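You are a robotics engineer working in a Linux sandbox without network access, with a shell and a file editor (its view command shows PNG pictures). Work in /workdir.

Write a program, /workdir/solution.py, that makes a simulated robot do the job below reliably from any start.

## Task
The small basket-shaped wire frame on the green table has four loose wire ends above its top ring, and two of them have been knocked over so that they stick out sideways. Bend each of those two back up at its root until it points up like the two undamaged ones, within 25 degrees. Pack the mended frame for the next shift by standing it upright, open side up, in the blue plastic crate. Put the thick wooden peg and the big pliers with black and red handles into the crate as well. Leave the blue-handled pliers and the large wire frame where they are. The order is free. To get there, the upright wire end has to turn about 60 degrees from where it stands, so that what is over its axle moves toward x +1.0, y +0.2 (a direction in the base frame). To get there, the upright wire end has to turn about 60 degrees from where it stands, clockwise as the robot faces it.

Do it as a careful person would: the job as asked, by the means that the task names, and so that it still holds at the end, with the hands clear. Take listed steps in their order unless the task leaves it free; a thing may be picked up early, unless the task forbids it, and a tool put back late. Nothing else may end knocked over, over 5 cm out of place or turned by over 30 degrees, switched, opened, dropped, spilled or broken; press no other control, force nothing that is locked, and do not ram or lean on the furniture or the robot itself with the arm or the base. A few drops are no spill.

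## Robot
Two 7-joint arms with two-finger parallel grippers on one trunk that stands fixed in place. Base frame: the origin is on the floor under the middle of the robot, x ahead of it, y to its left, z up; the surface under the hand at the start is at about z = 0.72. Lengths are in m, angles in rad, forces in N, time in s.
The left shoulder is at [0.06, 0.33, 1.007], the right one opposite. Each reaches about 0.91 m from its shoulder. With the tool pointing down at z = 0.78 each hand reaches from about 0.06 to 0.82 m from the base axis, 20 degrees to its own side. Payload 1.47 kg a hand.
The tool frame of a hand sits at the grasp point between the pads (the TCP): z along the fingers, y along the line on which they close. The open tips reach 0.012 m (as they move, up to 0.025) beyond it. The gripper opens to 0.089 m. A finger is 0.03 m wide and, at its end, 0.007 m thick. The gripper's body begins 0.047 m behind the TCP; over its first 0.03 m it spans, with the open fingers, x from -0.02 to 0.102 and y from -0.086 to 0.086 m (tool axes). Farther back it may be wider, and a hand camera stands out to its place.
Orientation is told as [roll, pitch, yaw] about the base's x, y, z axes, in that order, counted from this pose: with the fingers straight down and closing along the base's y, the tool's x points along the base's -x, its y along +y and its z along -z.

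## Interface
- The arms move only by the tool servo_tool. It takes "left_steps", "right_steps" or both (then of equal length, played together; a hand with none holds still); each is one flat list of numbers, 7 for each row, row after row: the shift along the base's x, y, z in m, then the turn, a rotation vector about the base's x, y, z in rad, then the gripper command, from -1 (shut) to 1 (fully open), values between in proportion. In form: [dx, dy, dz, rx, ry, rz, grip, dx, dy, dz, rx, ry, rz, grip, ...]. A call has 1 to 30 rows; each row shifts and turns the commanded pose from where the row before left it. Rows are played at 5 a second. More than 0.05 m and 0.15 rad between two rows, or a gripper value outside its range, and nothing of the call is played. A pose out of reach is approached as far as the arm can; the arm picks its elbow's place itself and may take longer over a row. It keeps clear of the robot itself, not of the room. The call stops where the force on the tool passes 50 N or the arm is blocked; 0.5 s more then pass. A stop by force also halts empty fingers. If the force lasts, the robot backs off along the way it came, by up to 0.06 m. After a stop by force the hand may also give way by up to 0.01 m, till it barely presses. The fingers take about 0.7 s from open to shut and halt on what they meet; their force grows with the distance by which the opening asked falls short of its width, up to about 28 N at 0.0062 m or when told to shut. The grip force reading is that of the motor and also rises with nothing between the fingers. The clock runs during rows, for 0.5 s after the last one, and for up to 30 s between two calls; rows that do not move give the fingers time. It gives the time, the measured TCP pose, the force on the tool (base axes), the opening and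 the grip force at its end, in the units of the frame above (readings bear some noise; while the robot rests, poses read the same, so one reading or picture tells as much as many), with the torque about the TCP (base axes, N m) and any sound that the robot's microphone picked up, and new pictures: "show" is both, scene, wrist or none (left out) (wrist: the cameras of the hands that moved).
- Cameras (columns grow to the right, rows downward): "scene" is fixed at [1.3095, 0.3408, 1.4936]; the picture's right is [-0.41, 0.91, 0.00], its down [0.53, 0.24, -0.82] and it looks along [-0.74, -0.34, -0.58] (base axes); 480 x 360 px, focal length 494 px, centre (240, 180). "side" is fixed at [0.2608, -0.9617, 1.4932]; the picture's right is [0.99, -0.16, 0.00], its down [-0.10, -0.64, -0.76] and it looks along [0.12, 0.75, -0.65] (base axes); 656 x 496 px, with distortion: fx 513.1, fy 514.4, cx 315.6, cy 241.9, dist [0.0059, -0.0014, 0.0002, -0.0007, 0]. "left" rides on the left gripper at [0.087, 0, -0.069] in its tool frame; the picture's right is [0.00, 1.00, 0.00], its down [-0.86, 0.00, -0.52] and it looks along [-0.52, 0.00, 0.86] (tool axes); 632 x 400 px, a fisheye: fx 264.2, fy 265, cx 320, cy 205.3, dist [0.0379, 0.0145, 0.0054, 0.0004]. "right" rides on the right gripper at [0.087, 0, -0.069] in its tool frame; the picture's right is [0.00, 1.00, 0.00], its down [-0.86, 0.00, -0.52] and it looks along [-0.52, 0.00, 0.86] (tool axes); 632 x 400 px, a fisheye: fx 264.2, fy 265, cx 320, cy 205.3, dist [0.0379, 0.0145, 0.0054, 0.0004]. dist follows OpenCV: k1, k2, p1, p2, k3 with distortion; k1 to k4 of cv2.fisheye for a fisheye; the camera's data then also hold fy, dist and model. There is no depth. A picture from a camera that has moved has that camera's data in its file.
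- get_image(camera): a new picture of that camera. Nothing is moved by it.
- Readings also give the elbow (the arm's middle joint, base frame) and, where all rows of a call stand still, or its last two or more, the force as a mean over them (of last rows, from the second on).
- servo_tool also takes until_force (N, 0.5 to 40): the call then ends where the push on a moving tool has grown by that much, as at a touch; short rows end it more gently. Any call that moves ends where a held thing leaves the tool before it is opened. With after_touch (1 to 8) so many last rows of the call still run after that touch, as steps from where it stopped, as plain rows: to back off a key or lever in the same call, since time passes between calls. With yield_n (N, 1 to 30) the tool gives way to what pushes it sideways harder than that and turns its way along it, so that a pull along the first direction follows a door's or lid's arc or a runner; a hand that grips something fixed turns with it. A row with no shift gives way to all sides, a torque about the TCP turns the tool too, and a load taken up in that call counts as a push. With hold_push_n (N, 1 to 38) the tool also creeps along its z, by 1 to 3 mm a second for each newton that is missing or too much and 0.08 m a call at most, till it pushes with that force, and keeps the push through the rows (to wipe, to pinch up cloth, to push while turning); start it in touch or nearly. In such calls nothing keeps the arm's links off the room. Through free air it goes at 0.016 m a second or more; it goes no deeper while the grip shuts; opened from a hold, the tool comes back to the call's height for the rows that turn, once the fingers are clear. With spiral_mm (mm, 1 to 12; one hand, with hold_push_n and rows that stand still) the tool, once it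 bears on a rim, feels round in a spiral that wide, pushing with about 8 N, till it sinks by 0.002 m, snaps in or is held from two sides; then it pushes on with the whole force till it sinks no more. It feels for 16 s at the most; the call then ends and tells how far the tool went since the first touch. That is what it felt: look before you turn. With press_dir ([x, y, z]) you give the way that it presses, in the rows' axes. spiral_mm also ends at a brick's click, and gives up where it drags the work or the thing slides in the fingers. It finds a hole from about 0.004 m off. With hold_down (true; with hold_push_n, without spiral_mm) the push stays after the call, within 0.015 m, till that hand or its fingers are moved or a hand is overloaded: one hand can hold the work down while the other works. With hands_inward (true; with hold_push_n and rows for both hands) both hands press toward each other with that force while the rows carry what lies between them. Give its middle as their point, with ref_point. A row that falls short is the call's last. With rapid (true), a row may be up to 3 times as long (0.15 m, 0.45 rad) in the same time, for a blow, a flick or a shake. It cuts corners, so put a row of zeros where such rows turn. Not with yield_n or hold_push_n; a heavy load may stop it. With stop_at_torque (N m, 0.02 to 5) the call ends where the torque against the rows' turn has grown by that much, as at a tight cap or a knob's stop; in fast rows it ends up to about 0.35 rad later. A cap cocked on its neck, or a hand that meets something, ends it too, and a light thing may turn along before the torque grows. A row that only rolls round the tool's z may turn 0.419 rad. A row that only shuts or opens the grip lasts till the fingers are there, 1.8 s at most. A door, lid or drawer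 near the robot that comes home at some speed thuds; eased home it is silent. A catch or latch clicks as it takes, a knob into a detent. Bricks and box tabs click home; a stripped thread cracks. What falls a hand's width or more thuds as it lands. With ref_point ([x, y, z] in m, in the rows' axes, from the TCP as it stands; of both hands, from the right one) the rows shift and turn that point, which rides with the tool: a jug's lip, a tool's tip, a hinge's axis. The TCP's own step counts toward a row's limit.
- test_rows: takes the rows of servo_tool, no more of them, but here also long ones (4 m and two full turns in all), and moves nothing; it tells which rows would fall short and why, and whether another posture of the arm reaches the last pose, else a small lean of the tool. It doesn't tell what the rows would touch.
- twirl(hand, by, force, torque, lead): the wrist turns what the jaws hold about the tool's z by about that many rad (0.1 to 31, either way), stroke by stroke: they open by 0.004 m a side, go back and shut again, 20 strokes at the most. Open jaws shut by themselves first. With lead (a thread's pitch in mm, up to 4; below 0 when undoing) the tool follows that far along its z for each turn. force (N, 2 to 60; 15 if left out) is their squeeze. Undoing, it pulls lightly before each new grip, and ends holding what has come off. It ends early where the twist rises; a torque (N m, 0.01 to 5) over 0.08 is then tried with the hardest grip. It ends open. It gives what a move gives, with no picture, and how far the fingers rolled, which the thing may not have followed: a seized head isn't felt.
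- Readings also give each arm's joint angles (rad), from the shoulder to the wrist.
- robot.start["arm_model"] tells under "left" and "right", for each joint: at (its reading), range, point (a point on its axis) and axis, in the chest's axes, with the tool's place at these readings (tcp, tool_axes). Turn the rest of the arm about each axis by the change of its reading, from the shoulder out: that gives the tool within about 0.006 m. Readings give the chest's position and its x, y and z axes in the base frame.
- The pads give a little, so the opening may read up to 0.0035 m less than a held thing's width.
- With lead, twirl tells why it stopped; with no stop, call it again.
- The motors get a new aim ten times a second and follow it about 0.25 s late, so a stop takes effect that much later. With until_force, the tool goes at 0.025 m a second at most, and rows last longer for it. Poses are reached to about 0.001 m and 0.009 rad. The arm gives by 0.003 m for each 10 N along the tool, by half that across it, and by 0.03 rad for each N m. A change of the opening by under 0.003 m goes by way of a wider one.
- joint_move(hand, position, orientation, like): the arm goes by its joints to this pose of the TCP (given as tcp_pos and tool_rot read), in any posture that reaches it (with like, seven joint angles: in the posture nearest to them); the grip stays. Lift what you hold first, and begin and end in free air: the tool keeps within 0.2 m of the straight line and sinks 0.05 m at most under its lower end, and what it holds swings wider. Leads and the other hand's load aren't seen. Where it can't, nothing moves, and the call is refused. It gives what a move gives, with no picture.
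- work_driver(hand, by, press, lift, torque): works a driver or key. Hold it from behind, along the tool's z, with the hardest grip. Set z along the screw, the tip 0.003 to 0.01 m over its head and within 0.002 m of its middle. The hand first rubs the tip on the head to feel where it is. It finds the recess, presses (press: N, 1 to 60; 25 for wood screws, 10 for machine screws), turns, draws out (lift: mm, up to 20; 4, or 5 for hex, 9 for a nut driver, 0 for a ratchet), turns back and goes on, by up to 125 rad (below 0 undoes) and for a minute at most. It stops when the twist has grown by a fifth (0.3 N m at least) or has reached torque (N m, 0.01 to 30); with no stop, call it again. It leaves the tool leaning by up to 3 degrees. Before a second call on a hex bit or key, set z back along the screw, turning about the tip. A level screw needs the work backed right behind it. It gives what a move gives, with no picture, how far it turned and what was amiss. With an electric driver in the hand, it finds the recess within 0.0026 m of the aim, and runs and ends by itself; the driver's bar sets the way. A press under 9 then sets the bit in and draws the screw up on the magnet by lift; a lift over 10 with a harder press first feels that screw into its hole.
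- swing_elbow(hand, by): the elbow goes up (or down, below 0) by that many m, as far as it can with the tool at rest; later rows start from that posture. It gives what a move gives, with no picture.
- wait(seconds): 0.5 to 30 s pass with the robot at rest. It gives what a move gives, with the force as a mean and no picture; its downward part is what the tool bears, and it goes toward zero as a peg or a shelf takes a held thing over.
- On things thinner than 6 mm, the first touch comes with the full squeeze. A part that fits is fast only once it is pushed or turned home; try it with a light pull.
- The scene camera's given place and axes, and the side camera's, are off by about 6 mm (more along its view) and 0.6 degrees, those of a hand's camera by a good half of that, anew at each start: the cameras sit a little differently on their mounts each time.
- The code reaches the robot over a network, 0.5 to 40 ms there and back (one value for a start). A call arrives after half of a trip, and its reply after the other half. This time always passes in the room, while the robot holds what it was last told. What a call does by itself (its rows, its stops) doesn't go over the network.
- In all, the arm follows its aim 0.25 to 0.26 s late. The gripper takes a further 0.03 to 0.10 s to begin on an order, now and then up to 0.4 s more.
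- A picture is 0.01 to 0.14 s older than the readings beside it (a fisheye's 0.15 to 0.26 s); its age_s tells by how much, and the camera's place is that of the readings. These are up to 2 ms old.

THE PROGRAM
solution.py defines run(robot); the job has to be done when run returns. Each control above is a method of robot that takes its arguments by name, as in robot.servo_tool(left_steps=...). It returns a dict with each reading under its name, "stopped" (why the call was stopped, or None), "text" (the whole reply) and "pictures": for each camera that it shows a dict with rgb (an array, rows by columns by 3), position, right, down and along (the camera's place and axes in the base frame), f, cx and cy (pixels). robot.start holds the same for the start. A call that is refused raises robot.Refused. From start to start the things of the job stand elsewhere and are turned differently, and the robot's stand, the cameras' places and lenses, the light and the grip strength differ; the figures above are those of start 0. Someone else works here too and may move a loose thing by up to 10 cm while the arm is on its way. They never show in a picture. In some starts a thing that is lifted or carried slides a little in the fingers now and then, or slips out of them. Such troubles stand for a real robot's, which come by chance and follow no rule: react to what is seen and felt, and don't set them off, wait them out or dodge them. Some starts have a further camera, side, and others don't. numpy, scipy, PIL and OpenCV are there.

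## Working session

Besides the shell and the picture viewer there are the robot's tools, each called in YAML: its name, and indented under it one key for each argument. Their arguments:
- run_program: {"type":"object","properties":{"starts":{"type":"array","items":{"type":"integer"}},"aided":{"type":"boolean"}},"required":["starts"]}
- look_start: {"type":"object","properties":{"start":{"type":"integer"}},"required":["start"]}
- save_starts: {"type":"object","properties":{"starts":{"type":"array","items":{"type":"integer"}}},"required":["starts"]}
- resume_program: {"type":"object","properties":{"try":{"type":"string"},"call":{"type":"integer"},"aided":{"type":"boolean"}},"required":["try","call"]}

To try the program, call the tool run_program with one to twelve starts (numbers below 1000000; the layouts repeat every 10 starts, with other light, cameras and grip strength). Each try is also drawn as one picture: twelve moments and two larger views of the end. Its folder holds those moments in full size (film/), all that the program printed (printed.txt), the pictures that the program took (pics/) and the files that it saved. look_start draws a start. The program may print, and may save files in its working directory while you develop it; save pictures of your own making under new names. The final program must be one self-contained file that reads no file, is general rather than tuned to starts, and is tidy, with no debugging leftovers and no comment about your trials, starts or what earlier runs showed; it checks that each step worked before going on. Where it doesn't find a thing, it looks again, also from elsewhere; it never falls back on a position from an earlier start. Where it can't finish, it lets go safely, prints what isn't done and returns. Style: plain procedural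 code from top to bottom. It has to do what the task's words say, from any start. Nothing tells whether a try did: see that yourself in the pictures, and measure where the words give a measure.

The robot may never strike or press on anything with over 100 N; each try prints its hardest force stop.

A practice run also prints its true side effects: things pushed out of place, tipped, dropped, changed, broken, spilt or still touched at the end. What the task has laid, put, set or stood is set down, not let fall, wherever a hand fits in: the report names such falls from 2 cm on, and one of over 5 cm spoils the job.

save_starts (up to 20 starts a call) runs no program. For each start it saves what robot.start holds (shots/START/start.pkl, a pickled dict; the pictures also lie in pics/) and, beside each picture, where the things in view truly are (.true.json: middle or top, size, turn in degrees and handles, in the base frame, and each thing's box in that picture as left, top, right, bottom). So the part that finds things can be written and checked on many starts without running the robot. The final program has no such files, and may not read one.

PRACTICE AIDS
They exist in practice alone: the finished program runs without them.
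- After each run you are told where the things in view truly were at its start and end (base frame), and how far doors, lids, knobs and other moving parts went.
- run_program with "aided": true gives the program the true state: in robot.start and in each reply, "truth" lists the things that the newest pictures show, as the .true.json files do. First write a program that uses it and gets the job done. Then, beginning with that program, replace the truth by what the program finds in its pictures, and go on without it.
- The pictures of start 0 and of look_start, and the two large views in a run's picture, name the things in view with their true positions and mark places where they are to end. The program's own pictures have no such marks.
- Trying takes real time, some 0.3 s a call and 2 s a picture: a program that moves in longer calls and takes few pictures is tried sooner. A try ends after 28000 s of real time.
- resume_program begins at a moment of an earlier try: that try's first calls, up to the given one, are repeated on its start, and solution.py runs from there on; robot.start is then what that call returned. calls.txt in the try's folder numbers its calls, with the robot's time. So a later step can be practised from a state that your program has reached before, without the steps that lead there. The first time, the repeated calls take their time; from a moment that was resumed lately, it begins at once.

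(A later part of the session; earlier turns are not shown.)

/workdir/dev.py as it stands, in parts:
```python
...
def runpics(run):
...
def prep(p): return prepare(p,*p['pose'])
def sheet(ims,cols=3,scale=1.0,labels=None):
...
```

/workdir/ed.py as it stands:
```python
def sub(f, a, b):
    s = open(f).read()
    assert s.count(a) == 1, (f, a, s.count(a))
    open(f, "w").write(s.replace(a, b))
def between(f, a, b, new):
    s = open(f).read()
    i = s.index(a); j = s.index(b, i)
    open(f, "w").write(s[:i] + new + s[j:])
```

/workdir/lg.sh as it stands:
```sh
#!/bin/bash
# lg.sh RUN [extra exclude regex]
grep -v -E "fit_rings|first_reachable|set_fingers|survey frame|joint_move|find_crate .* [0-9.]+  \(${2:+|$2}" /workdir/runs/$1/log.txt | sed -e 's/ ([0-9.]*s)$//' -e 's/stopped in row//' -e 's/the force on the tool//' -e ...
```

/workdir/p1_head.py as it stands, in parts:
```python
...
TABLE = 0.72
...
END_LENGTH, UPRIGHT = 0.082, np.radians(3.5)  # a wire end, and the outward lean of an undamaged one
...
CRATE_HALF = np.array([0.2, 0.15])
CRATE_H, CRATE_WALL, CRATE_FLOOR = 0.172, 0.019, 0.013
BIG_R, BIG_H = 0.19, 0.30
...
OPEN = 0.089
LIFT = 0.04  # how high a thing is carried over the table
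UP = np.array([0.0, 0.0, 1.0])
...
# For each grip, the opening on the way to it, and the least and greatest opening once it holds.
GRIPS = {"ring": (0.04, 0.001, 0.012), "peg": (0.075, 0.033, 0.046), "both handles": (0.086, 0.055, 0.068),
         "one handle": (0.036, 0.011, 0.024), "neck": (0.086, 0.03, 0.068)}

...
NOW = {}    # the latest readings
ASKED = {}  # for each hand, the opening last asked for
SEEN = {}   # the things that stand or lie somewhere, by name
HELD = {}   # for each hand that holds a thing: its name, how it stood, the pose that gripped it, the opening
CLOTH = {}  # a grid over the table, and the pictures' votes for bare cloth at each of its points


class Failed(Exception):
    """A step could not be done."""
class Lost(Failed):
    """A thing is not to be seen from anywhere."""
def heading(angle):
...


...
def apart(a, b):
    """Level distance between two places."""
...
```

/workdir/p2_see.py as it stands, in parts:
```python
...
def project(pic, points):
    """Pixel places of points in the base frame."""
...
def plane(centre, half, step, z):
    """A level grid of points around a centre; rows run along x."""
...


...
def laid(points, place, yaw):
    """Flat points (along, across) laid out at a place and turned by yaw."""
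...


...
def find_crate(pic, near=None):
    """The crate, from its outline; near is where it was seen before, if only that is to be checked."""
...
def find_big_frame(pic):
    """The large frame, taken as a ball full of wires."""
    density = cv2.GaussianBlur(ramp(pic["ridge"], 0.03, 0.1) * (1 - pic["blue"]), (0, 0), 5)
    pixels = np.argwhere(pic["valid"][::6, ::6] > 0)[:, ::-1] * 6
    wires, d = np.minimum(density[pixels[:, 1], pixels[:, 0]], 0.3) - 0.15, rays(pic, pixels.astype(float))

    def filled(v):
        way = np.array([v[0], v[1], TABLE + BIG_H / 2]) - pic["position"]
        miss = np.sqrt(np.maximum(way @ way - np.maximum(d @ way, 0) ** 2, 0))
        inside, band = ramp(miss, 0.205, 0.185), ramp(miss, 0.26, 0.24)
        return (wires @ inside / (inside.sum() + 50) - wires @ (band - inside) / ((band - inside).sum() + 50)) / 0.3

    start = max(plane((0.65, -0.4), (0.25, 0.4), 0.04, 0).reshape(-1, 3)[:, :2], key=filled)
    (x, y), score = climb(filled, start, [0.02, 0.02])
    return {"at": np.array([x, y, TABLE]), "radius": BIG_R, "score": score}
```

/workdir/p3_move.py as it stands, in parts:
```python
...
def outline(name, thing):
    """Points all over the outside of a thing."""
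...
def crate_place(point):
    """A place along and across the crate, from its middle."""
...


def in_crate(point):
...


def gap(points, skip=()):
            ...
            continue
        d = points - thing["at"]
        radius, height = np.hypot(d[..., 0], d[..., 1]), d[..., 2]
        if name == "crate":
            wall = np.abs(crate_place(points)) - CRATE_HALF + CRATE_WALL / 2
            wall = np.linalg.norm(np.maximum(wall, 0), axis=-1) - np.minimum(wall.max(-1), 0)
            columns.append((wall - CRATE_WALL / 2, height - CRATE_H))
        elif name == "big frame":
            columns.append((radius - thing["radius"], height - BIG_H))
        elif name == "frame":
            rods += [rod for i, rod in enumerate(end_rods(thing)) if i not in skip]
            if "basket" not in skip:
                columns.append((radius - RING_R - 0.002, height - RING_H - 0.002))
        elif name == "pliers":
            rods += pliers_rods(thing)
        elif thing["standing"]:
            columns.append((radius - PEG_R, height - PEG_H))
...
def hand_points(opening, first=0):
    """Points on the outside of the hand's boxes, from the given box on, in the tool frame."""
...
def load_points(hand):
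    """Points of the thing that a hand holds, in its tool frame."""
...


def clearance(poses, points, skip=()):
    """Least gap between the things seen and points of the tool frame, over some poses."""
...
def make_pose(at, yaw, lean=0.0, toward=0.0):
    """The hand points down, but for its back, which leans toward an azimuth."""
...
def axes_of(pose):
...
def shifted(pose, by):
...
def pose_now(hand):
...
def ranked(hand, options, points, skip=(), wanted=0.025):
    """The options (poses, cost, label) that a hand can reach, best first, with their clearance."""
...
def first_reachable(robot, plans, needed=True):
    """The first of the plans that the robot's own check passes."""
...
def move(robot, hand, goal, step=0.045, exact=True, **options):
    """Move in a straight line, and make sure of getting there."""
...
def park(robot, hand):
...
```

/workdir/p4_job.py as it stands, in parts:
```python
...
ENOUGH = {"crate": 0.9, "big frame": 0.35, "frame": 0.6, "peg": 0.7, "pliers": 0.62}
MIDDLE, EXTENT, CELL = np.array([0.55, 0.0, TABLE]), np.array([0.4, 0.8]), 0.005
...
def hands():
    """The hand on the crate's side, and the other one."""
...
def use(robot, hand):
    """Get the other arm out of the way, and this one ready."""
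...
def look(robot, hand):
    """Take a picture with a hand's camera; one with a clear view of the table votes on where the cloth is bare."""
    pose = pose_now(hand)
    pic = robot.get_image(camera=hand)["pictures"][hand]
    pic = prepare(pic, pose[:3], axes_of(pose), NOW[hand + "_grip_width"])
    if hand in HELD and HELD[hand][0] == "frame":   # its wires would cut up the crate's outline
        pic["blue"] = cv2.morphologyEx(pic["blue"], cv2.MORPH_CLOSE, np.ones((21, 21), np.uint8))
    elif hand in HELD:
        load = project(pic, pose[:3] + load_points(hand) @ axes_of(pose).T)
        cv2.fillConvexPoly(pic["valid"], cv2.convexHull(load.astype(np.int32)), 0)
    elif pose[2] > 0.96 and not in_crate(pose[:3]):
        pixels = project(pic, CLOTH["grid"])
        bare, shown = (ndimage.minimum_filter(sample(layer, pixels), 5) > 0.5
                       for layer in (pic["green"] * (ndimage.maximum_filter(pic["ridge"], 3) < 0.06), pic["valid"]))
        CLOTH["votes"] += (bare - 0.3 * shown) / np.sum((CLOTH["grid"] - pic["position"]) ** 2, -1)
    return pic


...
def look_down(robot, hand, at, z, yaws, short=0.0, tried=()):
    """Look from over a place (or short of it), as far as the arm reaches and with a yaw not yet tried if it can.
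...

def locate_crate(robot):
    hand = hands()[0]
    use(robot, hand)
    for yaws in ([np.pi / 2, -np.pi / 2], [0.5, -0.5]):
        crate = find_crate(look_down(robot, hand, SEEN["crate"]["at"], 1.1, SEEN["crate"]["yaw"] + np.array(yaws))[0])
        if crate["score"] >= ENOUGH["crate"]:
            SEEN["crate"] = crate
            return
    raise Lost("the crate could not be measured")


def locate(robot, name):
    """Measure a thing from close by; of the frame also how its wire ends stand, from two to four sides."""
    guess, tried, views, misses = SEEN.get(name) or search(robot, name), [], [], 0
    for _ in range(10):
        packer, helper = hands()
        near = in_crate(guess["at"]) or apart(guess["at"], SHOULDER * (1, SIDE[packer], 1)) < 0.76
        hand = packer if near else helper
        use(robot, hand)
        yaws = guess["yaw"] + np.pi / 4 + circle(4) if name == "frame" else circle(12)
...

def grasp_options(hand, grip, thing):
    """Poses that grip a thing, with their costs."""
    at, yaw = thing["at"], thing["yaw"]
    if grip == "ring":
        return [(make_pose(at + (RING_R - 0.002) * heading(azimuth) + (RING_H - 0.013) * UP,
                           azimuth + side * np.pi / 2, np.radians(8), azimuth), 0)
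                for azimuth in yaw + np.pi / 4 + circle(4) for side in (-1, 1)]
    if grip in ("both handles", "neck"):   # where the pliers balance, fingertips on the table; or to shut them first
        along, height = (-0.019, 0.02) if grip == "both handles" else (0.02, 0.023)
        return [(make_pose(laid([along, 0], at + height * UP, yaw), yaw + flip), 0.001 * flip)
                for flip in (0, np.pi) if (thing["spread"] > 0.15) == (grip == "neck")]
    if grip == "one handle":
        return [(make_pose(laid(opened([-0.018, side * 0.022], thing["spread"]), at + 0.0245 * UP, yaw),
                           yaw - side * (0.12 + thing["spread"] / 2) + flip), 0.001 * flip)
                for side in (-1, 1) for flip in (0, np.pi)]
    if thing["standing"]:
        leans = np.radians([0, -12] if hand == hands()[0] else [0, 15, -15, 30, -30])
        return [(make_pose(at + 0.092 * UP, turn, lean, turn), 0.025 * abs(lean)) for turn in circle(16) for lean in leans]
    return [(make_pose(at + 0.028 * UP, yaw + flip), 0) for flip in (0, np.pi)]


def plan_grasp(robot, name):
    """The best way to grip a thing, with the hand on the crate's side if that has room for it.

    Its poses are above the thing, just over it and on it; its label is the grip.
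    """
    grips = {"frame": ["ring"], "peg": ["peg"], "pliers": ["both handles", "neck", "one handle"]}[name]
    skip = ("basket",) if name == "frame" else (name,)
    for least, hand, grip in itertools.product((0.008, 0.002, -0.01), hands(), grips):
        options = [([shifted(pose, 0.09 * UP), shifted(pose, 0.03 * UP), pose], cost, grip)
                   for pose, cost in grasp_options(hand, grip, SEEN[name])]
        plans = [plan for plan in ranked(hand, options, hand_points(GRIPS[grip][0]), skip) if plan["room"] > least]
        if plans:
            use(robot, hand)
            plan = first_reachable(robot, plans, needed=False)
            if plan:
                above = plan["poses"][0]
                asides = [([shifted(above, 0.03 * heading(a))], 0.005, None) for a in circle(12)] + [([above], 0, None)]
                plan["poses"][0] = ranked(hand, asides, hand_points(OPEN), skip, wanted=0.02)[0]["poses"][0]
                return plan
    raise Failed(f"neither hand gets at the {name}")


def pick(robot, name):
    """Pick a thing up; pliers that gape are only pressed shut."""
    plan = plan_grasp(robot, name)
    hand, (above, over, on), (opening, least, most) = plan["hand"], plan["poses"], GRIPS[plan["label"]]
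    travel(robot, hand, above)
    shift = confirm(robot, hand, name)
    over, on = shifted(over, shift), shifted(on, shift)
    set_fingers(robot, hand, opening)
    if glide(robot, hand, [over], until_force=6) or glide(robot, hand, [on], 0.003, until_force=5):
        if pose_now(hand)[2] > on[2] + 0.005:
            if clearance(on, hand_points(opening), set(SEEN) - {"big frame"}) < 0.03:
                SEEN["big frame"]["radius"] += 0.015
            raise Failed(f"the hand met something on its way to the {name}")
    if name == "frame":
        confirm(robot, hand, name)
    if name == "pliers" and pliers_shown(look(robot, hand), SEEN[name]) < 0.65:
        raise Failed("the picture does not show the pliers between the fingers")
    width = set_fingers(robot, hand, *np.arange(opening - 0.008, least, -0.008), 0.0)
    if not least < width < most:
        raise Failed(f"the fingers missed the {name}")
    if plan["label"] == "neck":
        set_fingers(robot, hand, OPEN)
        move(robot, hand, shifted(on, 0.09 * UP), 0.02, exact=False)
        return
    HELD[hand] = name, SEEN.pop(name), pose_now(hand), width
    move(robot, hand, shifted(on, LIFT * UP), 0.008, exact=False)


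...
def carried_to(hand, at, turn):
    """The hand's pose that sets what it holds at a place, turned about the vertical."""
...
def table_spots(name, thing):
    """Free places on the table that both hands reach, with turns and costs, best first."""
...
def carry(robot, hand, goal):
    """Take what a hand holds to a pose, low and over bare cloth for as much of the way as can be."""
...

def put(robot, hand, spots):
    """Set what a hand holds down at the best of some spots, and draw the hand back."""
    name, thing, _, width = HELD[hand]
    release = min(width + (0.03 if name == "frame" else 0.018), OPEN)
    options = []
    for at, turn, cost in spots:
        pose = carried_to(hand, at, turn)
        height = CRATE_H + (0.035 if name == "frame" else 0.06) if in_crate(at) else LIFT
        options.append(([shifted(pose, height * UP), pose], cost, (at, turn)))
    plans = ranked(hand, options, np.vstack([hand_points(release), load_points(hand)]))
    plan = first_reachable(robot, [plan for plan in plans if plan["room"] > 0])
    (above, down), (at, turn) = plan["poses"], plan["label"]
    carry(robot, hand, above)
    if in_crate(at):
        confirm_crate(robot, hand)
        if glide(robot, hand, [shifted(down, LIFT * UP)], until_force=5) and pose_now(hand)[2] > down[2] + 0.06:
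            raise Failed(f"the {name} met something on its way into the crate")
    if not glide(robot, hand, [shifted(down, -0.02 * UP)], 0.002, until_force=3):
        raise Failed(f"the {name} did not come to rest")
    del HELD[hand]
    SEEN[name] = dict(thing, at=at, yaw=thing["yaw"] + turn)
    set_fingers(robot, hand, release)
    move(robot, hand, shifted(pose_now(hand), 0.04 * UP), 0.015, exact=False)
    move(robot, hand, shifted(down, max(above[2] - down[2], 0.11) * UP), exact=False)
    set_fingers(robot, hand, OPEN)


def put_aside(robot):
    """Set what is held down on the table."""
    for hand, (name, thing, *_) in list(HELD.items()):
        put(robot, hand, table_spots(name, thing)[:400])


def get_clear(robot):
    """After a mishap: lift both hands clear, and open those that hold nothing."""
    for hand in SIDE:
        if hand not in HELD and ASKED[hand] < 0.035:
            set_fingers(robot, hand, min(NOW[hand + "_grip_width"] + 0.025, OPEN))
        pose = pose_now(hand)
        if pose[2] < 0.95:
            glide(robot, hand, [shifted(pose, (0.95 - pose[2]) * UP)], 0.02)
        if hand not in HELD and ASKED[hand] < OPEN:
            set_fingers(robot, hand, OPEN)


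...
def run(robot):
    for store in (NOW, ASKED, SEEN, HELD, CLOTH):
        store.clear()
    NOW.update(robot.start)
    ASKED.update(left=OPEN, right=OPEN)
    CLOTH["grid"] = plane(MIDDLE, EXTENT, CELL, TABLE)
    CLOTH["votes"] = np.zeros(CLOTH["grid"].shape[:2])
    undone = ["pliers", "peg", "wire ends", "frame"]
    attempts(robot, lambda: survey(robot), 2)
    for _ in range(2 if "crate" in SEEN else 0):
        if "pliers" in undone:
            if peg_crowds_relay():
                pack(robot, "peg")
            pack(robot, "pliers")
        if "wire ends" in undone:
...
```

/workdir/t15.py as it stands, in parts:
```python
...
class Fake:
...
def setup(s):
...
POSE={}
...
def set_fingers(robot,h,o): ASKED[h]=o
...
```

View /workdir/v/m.png

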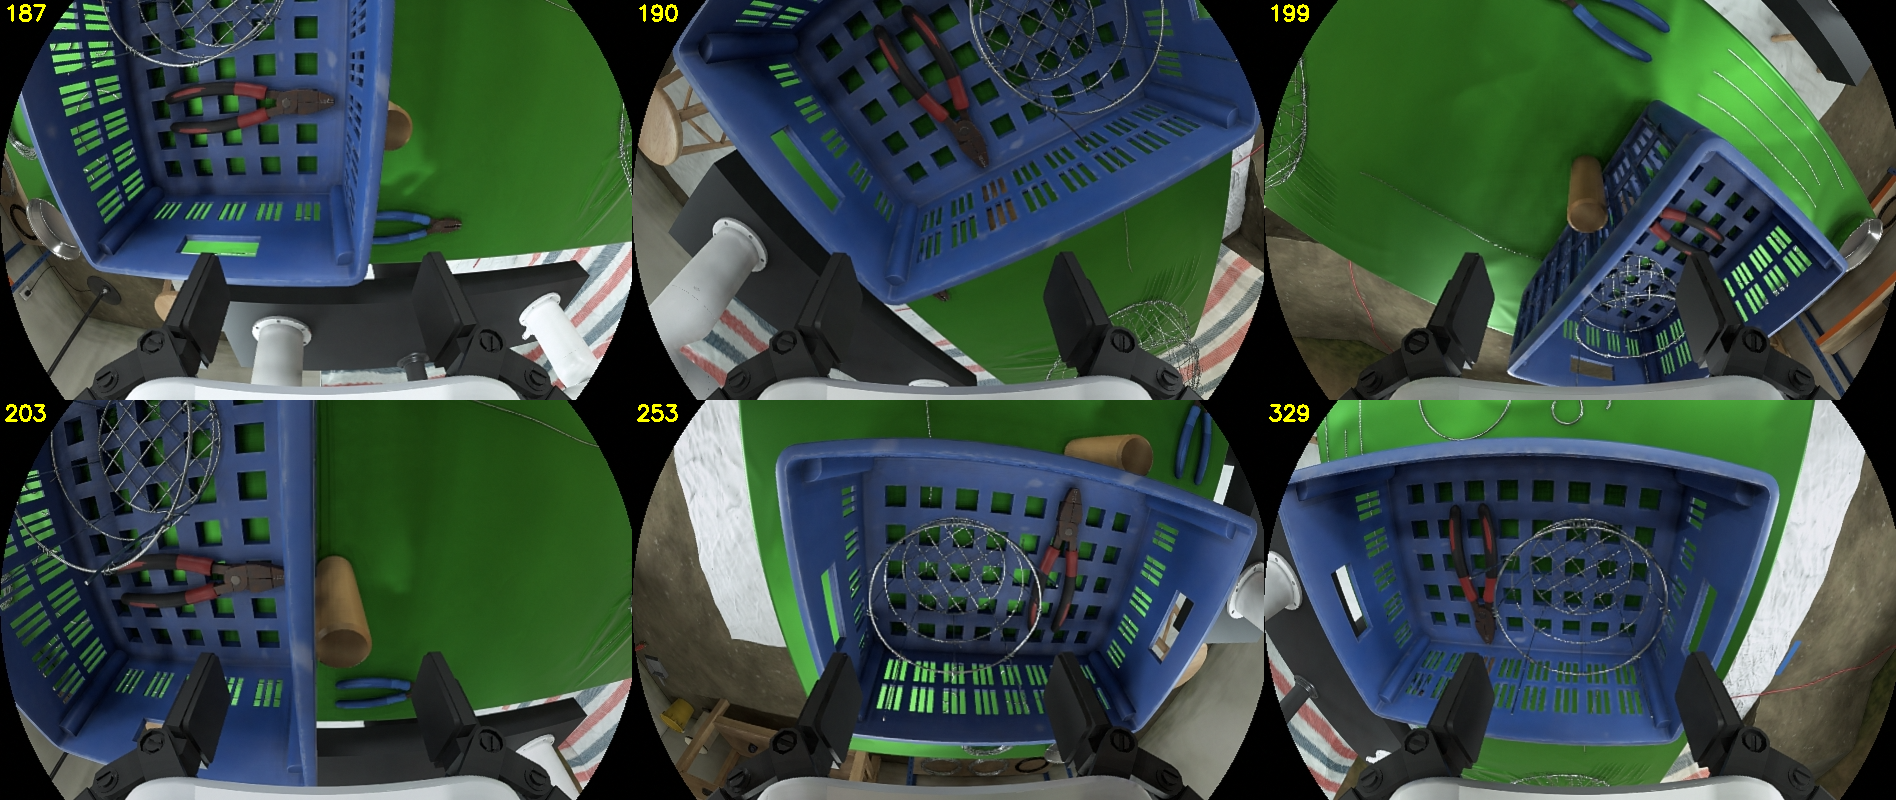

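```bash
cd /workdir; grep -n -B6 -A3 "FAILED the crate" runs/021_start0/log.txt | cut -c1-170 | head -30; ./lg.sh 021_start2 | sed -n '4,14p'; for s in 0 2 3 4 9; do ./lg.sh 021_start$s | grep "locate frame" | tail -2; done
```

```text
158-[414] #218 first_reachable left [0.56 0.28 0.83 3.14 0.01 0.  ] room 0.009 merit 0.019 of 85 (0.0s)
159-[428] #221 carry left w 0.0401 gf 27.1 F [-0.5, -0.3, -0.9] M [0.01, -0.01, 0.03] (0.2s)
160-[428] #222 find_crate [0.689 0.243 0.72 ] 0.90 check (0.0s)
161-[428] #223 first_reachable left [0.63 0.25 1.1  4.72 0.   0.  ] room 0.176 merit 0.044 of 48 (0.0s)
162-[433] #225 find_crate [0.679 0.264 0.72 ] 0.98  (0.2s)
163-[433] #225 locate_crate crate [0.679 0.264 0.72 ] yaw -1 sc 0.98 (0.4s)
164:[433] put FAILED the crate is no longer where it was
165-[433] #226 first_reachable left [0.55 0.3  0.83 3.13 0.01 0.  ] room 0.009 merit 0.019 of 125 (0.0s)
166-[442] #229 carry left w 0.0401 gf 27.1 F [-0.1, 0.7, -1.4] M [-0.02, -0.01, -0.01] (0.0s)
167-[442] #230 find_crate [0.679 0.264 0.72 ] 0.96 check (0.0s)
[37] #22 locate pliers [ 0.373 -0.28 ] yaw 277 sc 0.91 spread 0
[37] #23 plan_grasp left both handles [ 0.37 -0.26 0.74 4.84 0. 0. ] room 0.071
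[40] #25 confirm pliers [ 0. -0.002] sc 0.94
[45] call 28 11 (left hand): touch [0.3703, -0.2646, 0.749] {F: [-0.8, 0.3, 1.7] g: 0.8}
[48] pick FAILED the hand met something on its way to the pliers
[55] #36 locate pliers [ 0.403 -0.239 ] yaw 254 sc 0.91 spread 0
[55] #37 plan_grasp left both handles [ 0.41 -0.22 0.74 4.43 0. 0. ] room 0.073
[58] #39 confirm pliers [-0. -0.001] sc 0.94
[66] #43 pliers_shown 0.94
[70] #45 pick pliers left w 0.0613 gf 23.0 F [0.3, -0.8, -4.4] M [0.01, 0.02, -0.02]
[83] #50 carry left w 0.0613 gf 23.1 F [-1.2, 0.1, -3.6] M [0.0, 0.01, -0.01]
[399] #206 locate frame [0.76 0.242 0.733] yaw 45 sc 0.86 leans [4 3 3 4] sure 0.12
[484] #257 locate frame [0.762 0.241 0.733] yaw 46 sc 0.84 leans [ 2 -3 1 5] sure 0.05
[298] #167 locate frame [0.704 0.317 0.733] yaw 47 sc 0.84 leans [4 1 6 5] sure 0.22
[364] #204 locate frame [0.703 0.316 0.733] yaw 47 sc 0.83 leans [ 4 -1 6 0] sure 0.14
[324] #184 locate frame [0.661 0.306 0.733] yaw 48 sc 0.79 leans [4 4 0 6] sure 0.26
[427] #246 locate frame [0.663 0.306 0.733] yaw 48 sc 0.81 leans [-6 3 -1 6] sure 0.17
[312] #179 locate frame [0.657 0.293 0.733] yaw 42 sc 0.91 leans [-4 2 1 4] sure 0.16
[378] #220 locate frame [0.663 0.297 0.733] yaw 42 sc 0.86 leans [-6 -4 2 4] sure 0.16
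[338] #182 locate frame [0.707 0.308 0.733] yaw 48 sc 0.84 leans [-4 4 8 4] sure 0.26
[449] #246 locate frame [0.707 0.31 0.733] yaw 48 sc 0.93 leans [-4 6 8 4] sure 0.19
```

```bash
cd /workdir && grep -H "find_crate" runs/021_start*/log.txt | cut -c1-100 | sed 's/runs.021_//; s/log.txt//'; cat > t20.py <<'E'
import sys
exec(open('/workdir/dev.py').read())
P=runpics(sys.argv[1]); ims=[]
for n in map(int,sys.argv[2:]):
    p=P[n]; pic=prep(p); c=find_crate(pic); im=p['rgb'].copy()
    for z in (0,CRATE_H):
        k=laid(CRATE_HALF*np.array([[1,1],[1,-1],[-1,-1],[-1,1],[1,1]]),c['at']+z*UP,c['yaw'])
        pts=np.vstack([np.linspace(a,b,20) for a,b in zip(k,k[1:])])
        cv2.polylines(im,[project(pic,pts).astype(np.int32)],False,(255,255,0),1)
    m=(pic['blue']>.5).astype(np.uint8); im[cv2.morphologyEx(m,cv2.MORPH_GRADIENT,np.ones((2,2)))>0]=(255,0,0)
    ims.append(im); print(n,c, p['pose'][0])
sheet(ims,2,1.3,sys.argv[2:])
E
python3 t20.py 021_start0 10 225
```

```text
start0/:[4] #3 find_crate [0.687 0.252 0.72 ] 0.96  (0.3s)
start0/:[20] #10 find_crate [0.689 0.243 0.72 ] 0.98  (0.3s)
start0/:[167] #85 find_crate [0.689 0.243 0.72 ] 0.95 check (0.0s)
start0/:[375] #194 find_crate [0.689 0.243 0.72 ] 0.94 check (0.0s)
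start0/:[428] #222 find_crate [0.689 0.243 0.72 ] 0.90 check (0.0s)
start0/:[433] #225 find_crate [0.679 0.264 0.72 ] 0.98  (0.2s)
start0/:[442] #230 find_crate [0.679 0.264 0.72 ] 0.96 check (0.0s)
start2/:[6] #3 find_crate [0.638 0.311 0.72 ] 0.96  (0.3s)
start2/:[22] #10 find_crate [0.631 0.305 0.72 ] 0.96  (0.3s)
start2/:[83] #51 find_crate [0.631 0.305 0.72 ] 0.97 check (0.0s)
start2/:[273] #155 find_crate [0.631 0.305 0.72 ] 0.97 check (0.0s)
start2/:[330] #183 find_crate [0.631 0.305 0.72 ] 0.97 check (0.0s)
start3/:[5] #3 find_crate [0.58  0.302 0.72 ] 0.98  (0.3s)
start3/:[21] #10 find_crate [0.587 0.304 0.72 ] 0.97  (0.3s)
start3/:[130] #67 find_crate [0.587 0.304 0.72 ] 0.95 check (0.0s)
start3/:[296] #169 find_crate [0.587 0.304 0.72 ] 0.96 check (0.0s)
start3/:[397] #225 find_crate [0.587 0.304 0.72 ] 0.95 check (0.0s)
start4/:[5] #3 find_crate [0.577 0.309 0.72 ] 0.97  (0.3s)
start4/:[28] #10 find_crate [0.585 0.298 0.72 ] 0.99  (0.3s)
start4/:[134] #65 find_crate [0.585 0.298 0.72 ] 0.96 check (0.0s)
start4/:[289] #167 find_crate [0.585 0.298 0.72 ] 0.98 check (0.0s)
start4/:[345] #196 find_crate [0.585 0.298 0.72 ] 0.94 check (0.0s)
start6/:[6] #3 find_crate [0.582 0.361 0.72 ] 0.97  (0.3s)
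start6/:[23] #10 find_crate [0.581 0.354 0.72 ] 0.97  (0.3s)
start6/:[85] #53 find_crate [0.581 0.354 0.72 ] 0.97 check (0.0s)
start6/:[242] #153 find_crate [0.581 0.354 0.72 ] 0.98 check (0.0s)
start9/:[6] #3 find_crate [0.631 0.305 0.72 ] 0.95  (0.3s)
start9/:[23] #10 find_crate [0.634 0.303 0.72 ] 0.95  (0.3s)
start9/:[128] #66 find_crate [0.634 0.303 0.72 ] 0.95 check (0.0s)
start9/:[312] #170 find_crate [0.634 0.303 0.72 ] 0.96 check (0.0s)
start9/:[413] #222 find_crate [0.634 0.303 0.72 ] 0.95 check (0.0s)
10 {'at': array([0.68879852, 0.24270108, 0.72      ]), 'yaw': np.float64(0.0030534304628804243), 'score': np.float64(0.9806344415933175)} [0.6309 0.2606 1.1007]
225 {'at': array([0.6782988 , 0.26680581, 0.72      ]), 'yaw': np.float64(-0.024919093765713773), 'score': np.float64(0.9811964776057791)} [0.6302 0.2514 1.0983]
```

View /workdir/v/m.png

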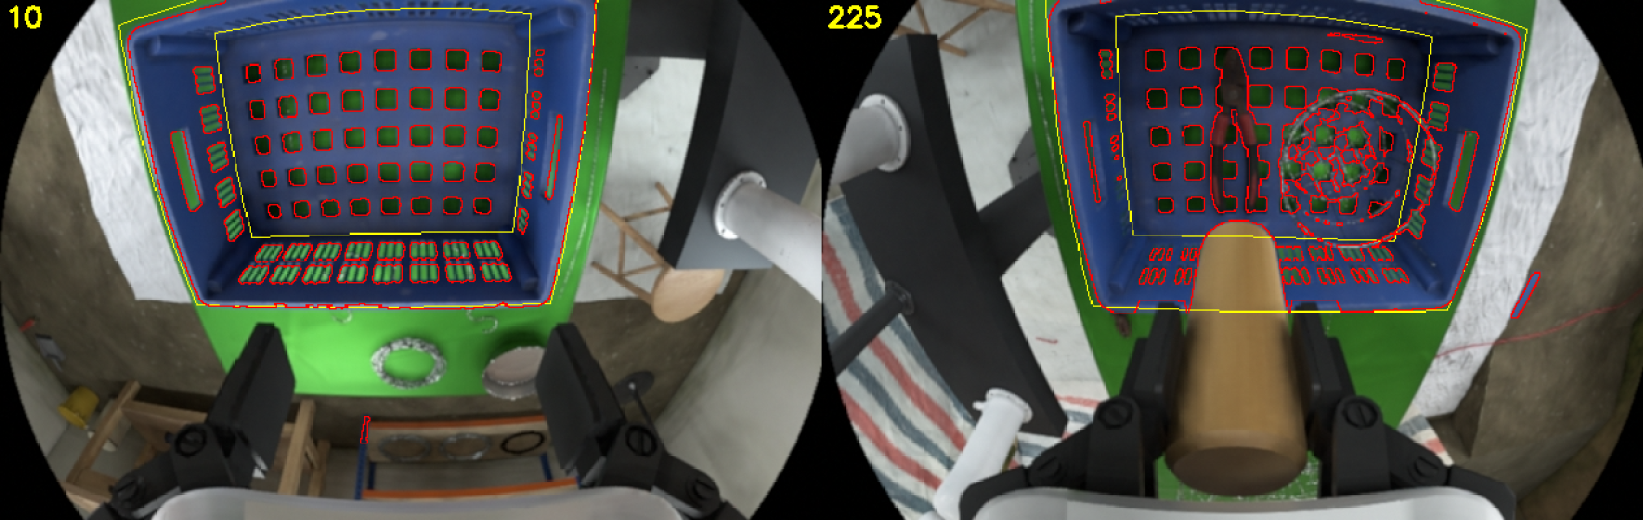

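```bash
cd /workdir && cat > x3.py <<'E'


def run(robot):
    NOW.update(robot.start); ASKED.update(left=OPEN, right=OPEN)
    CLOTH["grid"] = plane(MIDDLE, EXTENT, CELL, TABLE)
    CLOTH["votes"] = np.zeros(CLOTH["grid"].shape[:2])
    h = "left"
    park(robot, "right")
    for short in (0, 0.05, 0.07):
      for yaw in (np.pi / 2, 3 * np.pi / 2):
        move(robot, h, make_pose(np.array([0.63, 0.26, 1.1]) - short * heading(yaw), yaw), exact=False)
        p0 = pose_now(h)
        a = look(robot, h)
        NOW.update(robot.wait(seconds=1))
        b = look(robot, h)
        g = [cv2.cvtColor(p["rgb"], cv2.COLOR_RGB2GRAY).astype(np.float32)[20:230, 150:480] for p in (a, b)]
        print(short, round(yaw, 1), np.round(cv2.phaseCorrelate(*g)[0], 2), a.get("age_s"), np.round(pose_now(h) - p0, 4)[:4], [np.round([*c["at"][:2], c["yaw"], c["score"]], 3) for c in (find_crate(a), find_crate(b))])
E
cat p1_head.py p2_see.py p3_move.py p4_job.py x3.py > solution.py
```

```text
(no output)
```

run_program:
  starts: [0]
  aided: true

```text
start 0: the program ran to its end; ended at 47 s after 25 calls; force stops 0; side effects: none; picture: runs/022_start0/film.png
truly, at the start (base frame, m): small started wire frame middle [0.64, -0.05, 0.77], turned 180.0 degrees; crate top [0.681, 0.259, 0.733], turned 180.0 degrees; thick wooden mandrel middle [0.37, -0.233, 0.78], turned 87.0 degrees; combination pliers middle [0.423, -0.469, 0.728], turned -98.0 degrees; small blue pliers middle [0.419, 0.0, 0.727], turned -85.0 degrees; pliers handle middle [0.443, 0.012, 0.726], turned to 6.0 degrees (shut 0.0, open 32.0); raised wire end tip middle [0.614, -0.493, 0.987], turned to -0.0 degrees (shut 0.0, open 178.0); raised wire end middle middle [0.595, -0.508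, 0.977], turned to 0.0 degrees (shut 0.0, open 178.0); short cut length of wire middle [0.404, 0.31, 0.721]; long cut length of wire middle [0.37, 0.345, 0.721]; middle cut length of wire middle [0.439, 0.33, 0.721]
truly, at the end (base frame, m): small started wire frame middle [0.64, -0.05, 0.77], turned 180.0 degrees; crate top [0.681, 0.259, 0.733], turned 180.0 degrees; thick wooden mandrel middle [0.37, -0.233, 0.78], turned 87.0 degrees; combination pliers middle [0.423, -0.469, 0.728], turned -98.0 degrees; raised wire end middle [0.58, -0.517, 0.966], turned to -0.0 degrees (shut 0.0, open 178.0); raised wire end middle middle [0.595, -0.508, 0.977], turned to 0.0 degrees (shut 0.0, open 178.0); plastic crate middle [0.681, 0.258, 0.806], turned 180.0 degrees; raised wire end tip middle [0.614, -0.493, 0.987], turned to -0.0 degrees (shut 0.0, open 178.0); small wire hoop middle [0.6, 0.48, 0.721], turned 180.0 degrees; wire S-hook middle [0.74, 0.46, 0.722], turned -155.0 degrees; middle cut length of wire middle [0.439, 0.33, 0.721]; pliers handle middle [0.451, -0.459, 0.728], turned to 1.0 degrees (shut 0.0, open 32.0); short cut length of wire middle [0.404, 0.31, 0.721]; wire S-hook middle [0.75, 0.54, 0.722], turned -105.0 degrees
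truly, parts that move: pliers handle turns from 0 (shut) to 32 (open) degrees: 6 at the start, 1 to 6 on the way, 1 at the end; raised wire end tip turns from 0 (shut) to 178 (open) degrees: -0 at the start, -0 to -0 on the way, -0 at the end; raised wire end middle turns from 0 (shut) to 178 (open) degrees: 0 at the start, 0 to 0 on the way, 0 at the end; pliers handle turns from 0 (shut) to 32 (open) degrees: 6 at the start, 6 to 6 on the way, 6 at the end; pliers handle turns from 0 (shut) to 32 (open) degrees: 1 at the start, 1 to 1 on the way, 1 at the end; upright wire end turns from 0 (shut) to 178 (open) degrees: -60 at the start, -60 to -60 on the way, -60 at the end; upright wire end tip turns from 0 (shut) to 178 (open) degrees: -0 at the start, -0 to -0 on the way, -0 at the end; upright wire end middle turns from 0 (shut) to 178 (open) degrees: 0 at the start, 0 to 0 on the way, 0 at the end
0 1.6 [ 0.44 -0.31] 0.236 [-0.0002  0.0008  0.0003 -0.    ] [array([0.682, 0.253, 0.005, 0.984]), array([0.682, 0.253, 0.005, 0.982])]
0 4.7 [-1.02 -0.56] 0.236 [ 0.     -0.0002  0.0003 -0.001 ] [array([0.679, 0.261, 0.004, 0.987]), array([ 0.678,  0.263, -0.018,  0.981])]
0.05 1.6 [1.1  0.34] 0.233 [-0.0001 -0.0002  0.0001  0.001 ] [array([ 0.684,  0.254, -0.022,  0.976]), array([ 0.683,  0.255, -0.005,  0.98 ])]
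0.05 4.7 [-0.12  0.37] 0.26 [ 0.      0.0001  0.     -0.003 ] [array([0.679, 0.263, 0.021, 0.984]), array([ 0.678,  0.262, -0.006,  0.982])]
0.07 1.6 [ 0.83 -0.8 ] 0.257 [ 0.     -0.0001 -0.0003  0.002 ] [array([ 0.686,  0.251, -0.03 ,  0.982]), array([ 0.683,  0.255, -0.005,  0.979])]
0.07 4.7 [-0.22  0.07] 0.26 [-0.0001  0.0001  0.0001 -0.002 ] [array([0.68 , 0.266, 0.016, 0.98 ]), array([ 0.678,  0.264, -0.007,  0.982])]
```

```bash
cd /workdir && cp p?_*.py bak/ && python3 - <<'E'
from ed import *
sub('p1_head.py','''GRIPS = {"ring": (0.04, 0.001, 0.012), "peg": (0.075, 0.033, 0.046), "both handles": (0.086, 0.055, 0.068),
         "one handle": (0.036, 0.011, 0.024), "neck": (0.086, 0.03, 0.068)}''','''GRIPS = {"ring": (0.04, 0.001, 0.012), "straight": (0.075, 0.033, 0.046), "aslant": (0.066, 0.033, 0.046),
         "both handles": (0.086, 0.055, 0.068), "one handle": (0.036, 0.011, 0.024), "neck": (0.086, 0.03, 0.068)}''')
sub('p1_head.py','''for bare cloth at each of its points
''','''for bare cloth at each of its points
SNAGS = []  # grip poses on the way to which a hand met something
''')
sub('p4_job.py','''    pose = pose_now(hand)
    pic = robot.get_image(''','''    NOW.update(robot.wait(seconds=0.5))   # a picture is older than the readings
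    pose = pose_now(hand)
    pic = robot.get_image(''')
between('p4_job.py','def locate_crate(robot):','def locate(robot, name):','''def locate_crate(robot):
    """Measure the crate from two opposite sides, so that the camera's errors cancel."""
    hand, fits, tried = hands()[0], [], []
    use(robot, hand)
    for turns in ([1.57, -1.57], [1.57, -1.57], [0.5, -0.5, 2.6, -2.6], [0.5, -0.5, 2.6, -2.6]):
        pic, yaw = look_down(robot, hand, SEEN["crate"]["at"], 1.1, SEEN["crate"]["yaw"] + np.array(turns), 0.0, tried)
        tried.append(yaw)
        crate = find_crate(pic)
        if crate["score"] >= ENOUGH["crate"]:
            fits = [fit for fit in fits if apart(fit["at"], crate["at"]) < 0.035] + [crate]
            SEEN["crate"] = {key: np.mean([fit[key] for fit in fits], 0) for key in crate}
        if len(fits) == 2:
            break
    if not fits:
        raise Lost("the crate could not be measured")


''')
between('p4_job.py','def grasp_options(hand, grip, thing):','    at, yaw = thing["at"]','''def grasp_options(grip, thing):
    """Poses that grip a thing, with their costs."""
''')
between('p4_job.py','''    if thing["standing"]:
        leans = np.radians([0, -12]''','def pick(robot, name):','''    if thing["standing"]:
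        leans, aside = ((0, -0.2), 0.0) if grip == "straight" else ((0.26, -0.26, 0.52, -0.52), 0.013)
        return [(make_pose(at + 0.092 * UP + aside * lean * heading(turn), turn, lean, turn), 0.025 * abs(lean))
                for turn in circle(24) for lean in leans]
    return [(make_pose(laid([along, 0], at + 0.028 * UP, end), end + flip, 10 * along, end), 0.2 * along)
            for along in ([0.0] if grip == "straight" else [0.015, 0.03]) for end in (yaw, yaw + np.pi) for flip in (0, np.pi)]


def snags_at(pose):
    return sum(apart(pose, old) < 0.015 and np.abs(axes_of(pose) - axes_of(old)).max() < 0.3 for old in SNAGS)


def plan_grasp(robot, name):
    """The best way to grip a thing, with the hand on the crate's side if that has room for it.

    Its poses are above the thing, just over it and on it; its label is the grip.
    """
    grips = {"frame": ["ring"], "peg": ["straight", "aslant"], "pliers": ["both handles", "neck", "one handle"]}[name]
    skip = ("basket",) if name == "frame" else (name,)
    for least, hand, grip in itertools.product((0.008, 0.002, -0.004, -0.01), hands(), grips):
        options = []
        for pose, cost in grasp_options(grip, SEEN[name]):
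            back = -axes_of(pose)[:, 2] if name == "peg" else UP
            options.append(([shifted(pose, by * back) for by in (0.09, 0.03, 0.0)], cost, grip))
        plans = [plan for plan in ranked(hand, options, hand_points(GRIPS[grip][0]), skip)
                 if plan["room"] - 0.012 * snags_at(plan["poses"][-1]) > least]
        if plans:
            use(robot, hand)
            plan = first_reachable(robot, plans, needed=False)
            if plan:
                above = plan["poses"][0]
                asides = [([shifted(above, 0.03 * heading(a))], 0.005, None) for a in circle(12)] + [([above], 0, None)]
                plan["poses"][0] = ranked(hand, asides, hand_points(OPEN), skip, wanted=0.02)[0]["poses"][0]
                return plan
    raise Failed(f"neither hand gets at the {name}")


''')
sub('p4_job.py','''            if clearance(on, hand_points(opening), set(SEEN) - {"big frame"}) < 0.03:
                SEEN["big frame"]["radius"] += 0.015
''','''            SNAGS.append(on)
''')
sub('p4_job.py','''    move(robot, hand, shifted(on, LIFT * UP), 0.008, exact=False)''','''    move(robot, hand, on + (over - on) * LIFT / (over - on)[2], 0.008, exact=False)''')
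sub('p2_see.py','''"radius": BIG_R, ''','')
sub('p3_move.py','radius - thing["radius"]','radius - BIG_R')
sub('p4_job.py','(NOW, ASKED, SEEN, HELD, CLOTH)','(NOW, ASKED, SEEN, HELD, CLOTH, SNAGS)')
between('p4_job.py','def put(robot, hand, spots):','    carry(robot, hand, above)','''def release_opening(hand):
    name, _, _, width = HELD[hand]
    return min(width + (0.03 if name == "frame" else 0.018), OPEN)


def plan_put(robot, hand, spots):
    """The best of some spots for what a hand holds, or None; the poses are above it and on it."""
    name, thing, *_ = HELD[hand]
    options = []
    for at, turn, cost in spots:
        pose = carried_to(hand, at, turn)
        height = CRATE_H + (0.035 if name == "frame" else 0.06) if in_crate(at) else LIFT
        options.append(([shifted(pose, height * UP), pose], cost, (at, turn)))
    points = np.vstack([hand_points(release_opening(hand)), load_points(hand)])
    plans = [plan for plan in ranked(hand, options, points) if plan["room"] > 0]
    if not plans and name == "peg" and not thing["standing"]:   # it may lie on the pliers
        plans = [plan for plan in ranked(hand, options, points, ("pliers",)) if plan["room"] > 0]
    return first_reachable(robot, plans, needed=False)


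def put(robot, hand, spots=()):
    """Set what a hand holds down at the best of some spots, or else on the table, and draw the hand back."""
    name, thing, *_ = HELD[hand]
    release = release_opening(hand)
    plan = plan_put(robot, hand, spots) or plan_put(robot, hand, table_spots(name, thing)[:400])
    if not plan:
        raise Failed(f"there is no place for the {name}")
    (above, down), (at, turn) = plan["poses"], plan["label"]
''')
between('p4_job.py','def put_aside(robot):','def get_clear(robot):','''def put_aside(robot):
    """Set what is held down on the table."""
    for hand in list(HELD):
        put(robot, hand)


''')
E
./build.sh dev; cat t15.py
```

```text
1404 solution.py
exec(open('/workdir/dev.py').read())
import sys
class Fake:
    def test_rows(s,**k): return {}
def use(*a): pass
def setup(s):
    D=data(s)
    for st in (NOW,ASKED,SEEN,HELD,CLOTH): st.clear()
    NOW.update(pickle.load(open('/workdir/shots/0/start.pkl','rb'))); ASKED.update(left=OPEN,right=OPEN)
    CLOTH["grid"] = plane(MIDDLE, EXTENT, CELL, TABLE); CLOTH["votes"] = np.zeros(CLOTH["grid"].shape[:2])
    P=D['pics']; tag=lambda t:[p for p in P if p['tag']==t]
    SEEN['crate']=find_crate(tag('crate')[0]); SEEN['big frame']=find_big_frame(P[0])
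    for n in FINDERS:
        p=tag(n)[0]; SEEN[n]=find(n,p,np.array([*p['pose'][0][:2],TABLE]),0.25)
    f=SEEN['frame']; f['yaw'],f['leans'],f['sure']=find_ends([(p,fit_rings(p,[f['at']])['foot']) for p in tag('frame')[:2]])
    for pic in P[:2]+tag('frame')[:2]+tag('peg')[:1]+tag('pliers')[:1]:
        pixels = project(pic, CLOTH["grid"])
        green, shown = (ndimage.minimum_filter(sample(layer, pixels), 5) > 0.5 for layer in (pic["green"] * (ndimage.maximum_filter(pic["ridge"], 3) < 0.06), pic["valid"]))
        CLOTH["votes"] += (green - 0.3 * shown) / np.sum((CLOTH["grid"] - pic["position"]) ** 2, -1)
    for n in FINDERS: CLOTH["votes"][gap(CLOTH["grid"], set(SEEN) - {n}) < 0.035] = 1000

def goto(hand,p):
    NOW[hand+'_tcp_pos']=list(p[:3]); POSE[hand]=np.array(p)
POSE={}
def pose_now(h): return POSE[h].copy()
WAY=[]
def glide(robot,hand,poses,*a,**k):
    WAY.append((hand,poses_along(pose_now(hand),poses,0.02))); goto(hand,poses[-1])
def set_fingers(robot,h,o): ASKED[h]=o
def confirm_crate(*a): pass
def fake_pick(n):
    pl=plan_grasp(Fake(),n); h=pl['hand']; on=pl['poses'][-1]
    HELD[h]=n,SEEN.pop(n),on,{'ring':.004,'peg':.04,'both handles':.061,'one handle':.018}[pl['label']]; goto(h,shifted(on,LIFT*UP)); ASKED[h]=0
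    return h,f" | {n[:3]} {h[0]} {pl['label'][:3]} {pl['room']:.3f}"
_fr=first_reachable
def first_reachable(robot,plans,needed=True):
    LASTP[0]=_fr(robot,plans,needed); return LASTP[0]
LASTP=[None]
def fake_put(h,spots,draw):
    n=HELD[h][0]; WAY.clear(); t=time.time(); g=glide
    def gl(robot,hand,poses,*a,**k):
        g(robot,hand,poses); return 'touch' if k.get('until_force')==3 else None
    globals()['glide']=gl
    put(Fake(),h,spots); globals()['glide']=g
    pts=np.vstack([w for _,w in WAY[:-3]]); z0=pts[0,2]
    for q in pts: draw([q[:3]],(0,200,0) if q[2]<z0+.02 else (255,0,255))
    draw(outline(n,SEEN[n]),(0,0,255) if n!='frame' else (0,255,255))
    at=SEEN[n]['at']; r=f" > {'C'+str(np.round(crate_place(at),2)) if in_crate(at) else np.round(at[:2],2)} r{LASTP[0]['room']:.3f} zmax {pts[:,2].max()-z0+LIFT:.2f} turn {abs(pts[-1,3]-pts[0,3]):.1f} {time.time()-t:.0f}s"
    return r
if __name__=='__main__':
  ims=[]
  for s in map(int,sys.argv[1:]):
    setup(20+s); POSE.update(left=make_pose((.3,.56,1.12),1.4),right=make_pose((.3,-.56,1.12),-1.4))
    im=np.repeat((np.minimum(bare_room()/0.01,1)*160).astype(np.uint8)[...,None],3,-1); im=cv2.resize(im,None,fx=2,fy=2,interpolation=0)
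    def draw(pts,c):
        for q in pts: cv2.circle(im,tuple(np.round((q-CLOTH['grid'][0,0])[[1,0]]/CELL*2).astype(int)),1,c,-1)
    for n in FINDERS: draw(outline(n,SEEN[n]),(255,255,255))
    msg=f'L{s%10}'
    try:
      def pick(robot,n):
        global msg; msg+=fake_pick(n)[1]
      def locate(*a): pass
      _put=put
      def put(robot,h,spots):
        global msg; globals()['put']=_put; msg+=fake_put(h,spots,draw)
      sp=peg_crowds_relay()
      put=_put
      for n in ('peg','pliers','mend','frame') if sp else ('pliers','mend','frame','peg'):
        if n=='mend':
            b=bent_ends(10); t=time.time(); sp=bending_spots(b); msg+=f"\n   spots {len(sp)} {time.time()-t:.0f}s"
            h,m=fake_pick('frame'); msg+=m+fake_put(h,sp,draw); SEEN['frame']['leans']=np.full(4,UPRIGHT); msg+='\n  '; continue
        while not in_crate(SEEN[n]['at']):
            h,m=fake_pick(n); msg+=m+fake_put(h,crate_spots(h) if h=='left' else table_spots(*HELD[h][:2])[:400],draw)
    except Failed as e: msg+=f' FAILED {e}'
    print(msg); ims.append(im[::-1,::-1][:260,90:540])
  while len(ims)%3: ims.append(ims[0]*0)
  cv2.imwrite('v/m.png',np.vstack([np.hstack(ims[i:i+3]) for i in range(0,len(ims),3)]))
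```

```bash
cd /workdir && python3 - <<'E'
from ed import *
sub('t15.py',"'peg':.04,","'straight':.04,'aslant':.04,'neck':.04,")
sub('t15.py',"def set_fingers(robot,h,o): ASKED[h]=o","def set_fingers(robot,h,*o): ASKED[h]=o[-1]")
E
cat > t21.py <<'E'
src=open('/workdir/t15.py').read().split("if __name__")[0]; exec(src)
setup(26); POSE.update(left=make_pose((.3,.56,1.12),1.4),right=make_pose((.3,-.56,1.12),-1.4))
c=SEEN['crate']; base=dict(SEEN)
for k in ('frame','peg','pliers'): SEEN.pop(k)
def tr(n,t):
    SEEN[n]=t
    try: p=plan_grasp(Fake(),n); r=f"{p['hand'][0]}-{p['label'][:3]}{p['room']*1000:.0f}"
    except Failed: r='NONE'
    SEEN.pop(n); return f"{r:9s}"
def placed(n,t,u,d):
    t=dict(t,at=laid((u,-.3),c['at'],c['yaw'])); v=crate_place(outline(n,t))[:,1].max()
    return dict(t,at=laid((u,-.3+(-.15-d-v)),c['at'],c['yaw']))
D=(-.003,.005,.015,.03,.05,.07)
print('gap to wall',D)
for u in (-.1,.1):
  print('stand',u,*[tr('peg',placed('peg',dict(base['peg'],standing=True),u,d)) for d in D])
for yaw in (0,20,45,70,90):
  print('lying',yaw,*[tr('peg',placed('peg',dict(base['peg'],standing=False,yaw=np.radians(yaw)),-.05,d)) for d in D])
for sp in (0,.5):
 for yaw in (0,30,60,90,-30,-60,-90):
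  print('pliers',sp,yaw,*[tr('pliers',placed('pliers',dict(base['pliers'],spread=sp,yaw=np.radians(yaw)),-.05,d)) for d in D])
for yaw in (0,20,45):
  print('frame',yaw,*[tr('frame',placed('frame',dict(base['frame'],leans=np.full(4,UPRIGHT),yaw=np.radians(yaw)),0.05,d)) for d in D])
E
python3 t21.py
```

```text
gap to wall (-0.003, 0.005, 0.015, 0.03, 0.05, 0.07)
stand -0.1 l-asl-3   l-asl9    l-asl19   l-str9    l-str27   l-str27  
stand 0.1 l-asl-3   l-asl9    l-asl9    l-str9    l-str27   l-str27  
lying 0 l-str-8   l-str-9   l-str-5   l-str-7   l-str-4   l-str5   
lying 20 l-str-9   l-str-9   l-str-9   l-asl1    l-asl21   l-str24  
lying 45 l-asl15   l-asl23   l-asl33   l-str15   l-str35   l-str55  
lying 70 l-asl22   l-asl30   l-str15   l-str30   l-str50   l-str70  
lying 90 l-asl24   l-asl32   l-str15   l-str30   l-str50   l-str70  
pliers 0 0 l-bot-7   l-bot-5   l-bot-9   l-one7    l-one27   l-bot16  
pliers 0 30 l-one11   l-one19   l-one29   l-bot13   l-bot33   l-bot53  
pliers 0 60 l-bot35   l-bot43   l-bot53   l-bot68   l-bot88   l-bot108 
pliers 0 90 l-bot61   l-bot69   l-bot79   l-bot94   l-bot114  l-bot134 
pliers 0 -30 l-one7    l-one15   l-one25   l-bot14   l-bot34   l-bot54  
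pliers 0 -60 l-bot15   l-bot23   l-bot32   l-bot47   l-bot38   l-bot58  
pliers 0 -90 l-bot24   l-bot32   l-bot42   l-bot57   l-bot31   l-bot51  
pliers 0.5 0 l-one27   l-one35   l-one45   l-nec11   l-nec31   l-nec51  
pliers 0.5 30 l-one23   l-one30   l-one39   l-one53   l-nec13   l-nec33  
pliers 0.5 60 l-nec9    l-nec14   l-nec21   l-nec35   l-nec54   l-nec74  
pliers 0.5 90 l-nec22   l-nec30   l-nec40   l-nec55   l-nec75   l-nec95  
pliers 0.5 -30 l-nec26   l-nec34   l-nec44   l-nec59   l-nec79   l-nec99  
pliers 0.5 -60 l-nec28   l-nec36   l-nec46   l-nec61   l-nec81   l-nec101 
pliers 0.5 -90 l-nec53   l-nec61   l-nec25   l-nec40   l-nec60   l-nec80  
frame 0 l-rin9    l-rin9    l-rin9    l-rin9    l-rin9    l-rin9   
frame 20 l-rin9    l-rin9    l-rin9    l-rin9    l-rin9    l-rin9   
frame 45 l-rin9    l-rin9    l-rin9    l-rin9    l-rin9    l-rin9   
```

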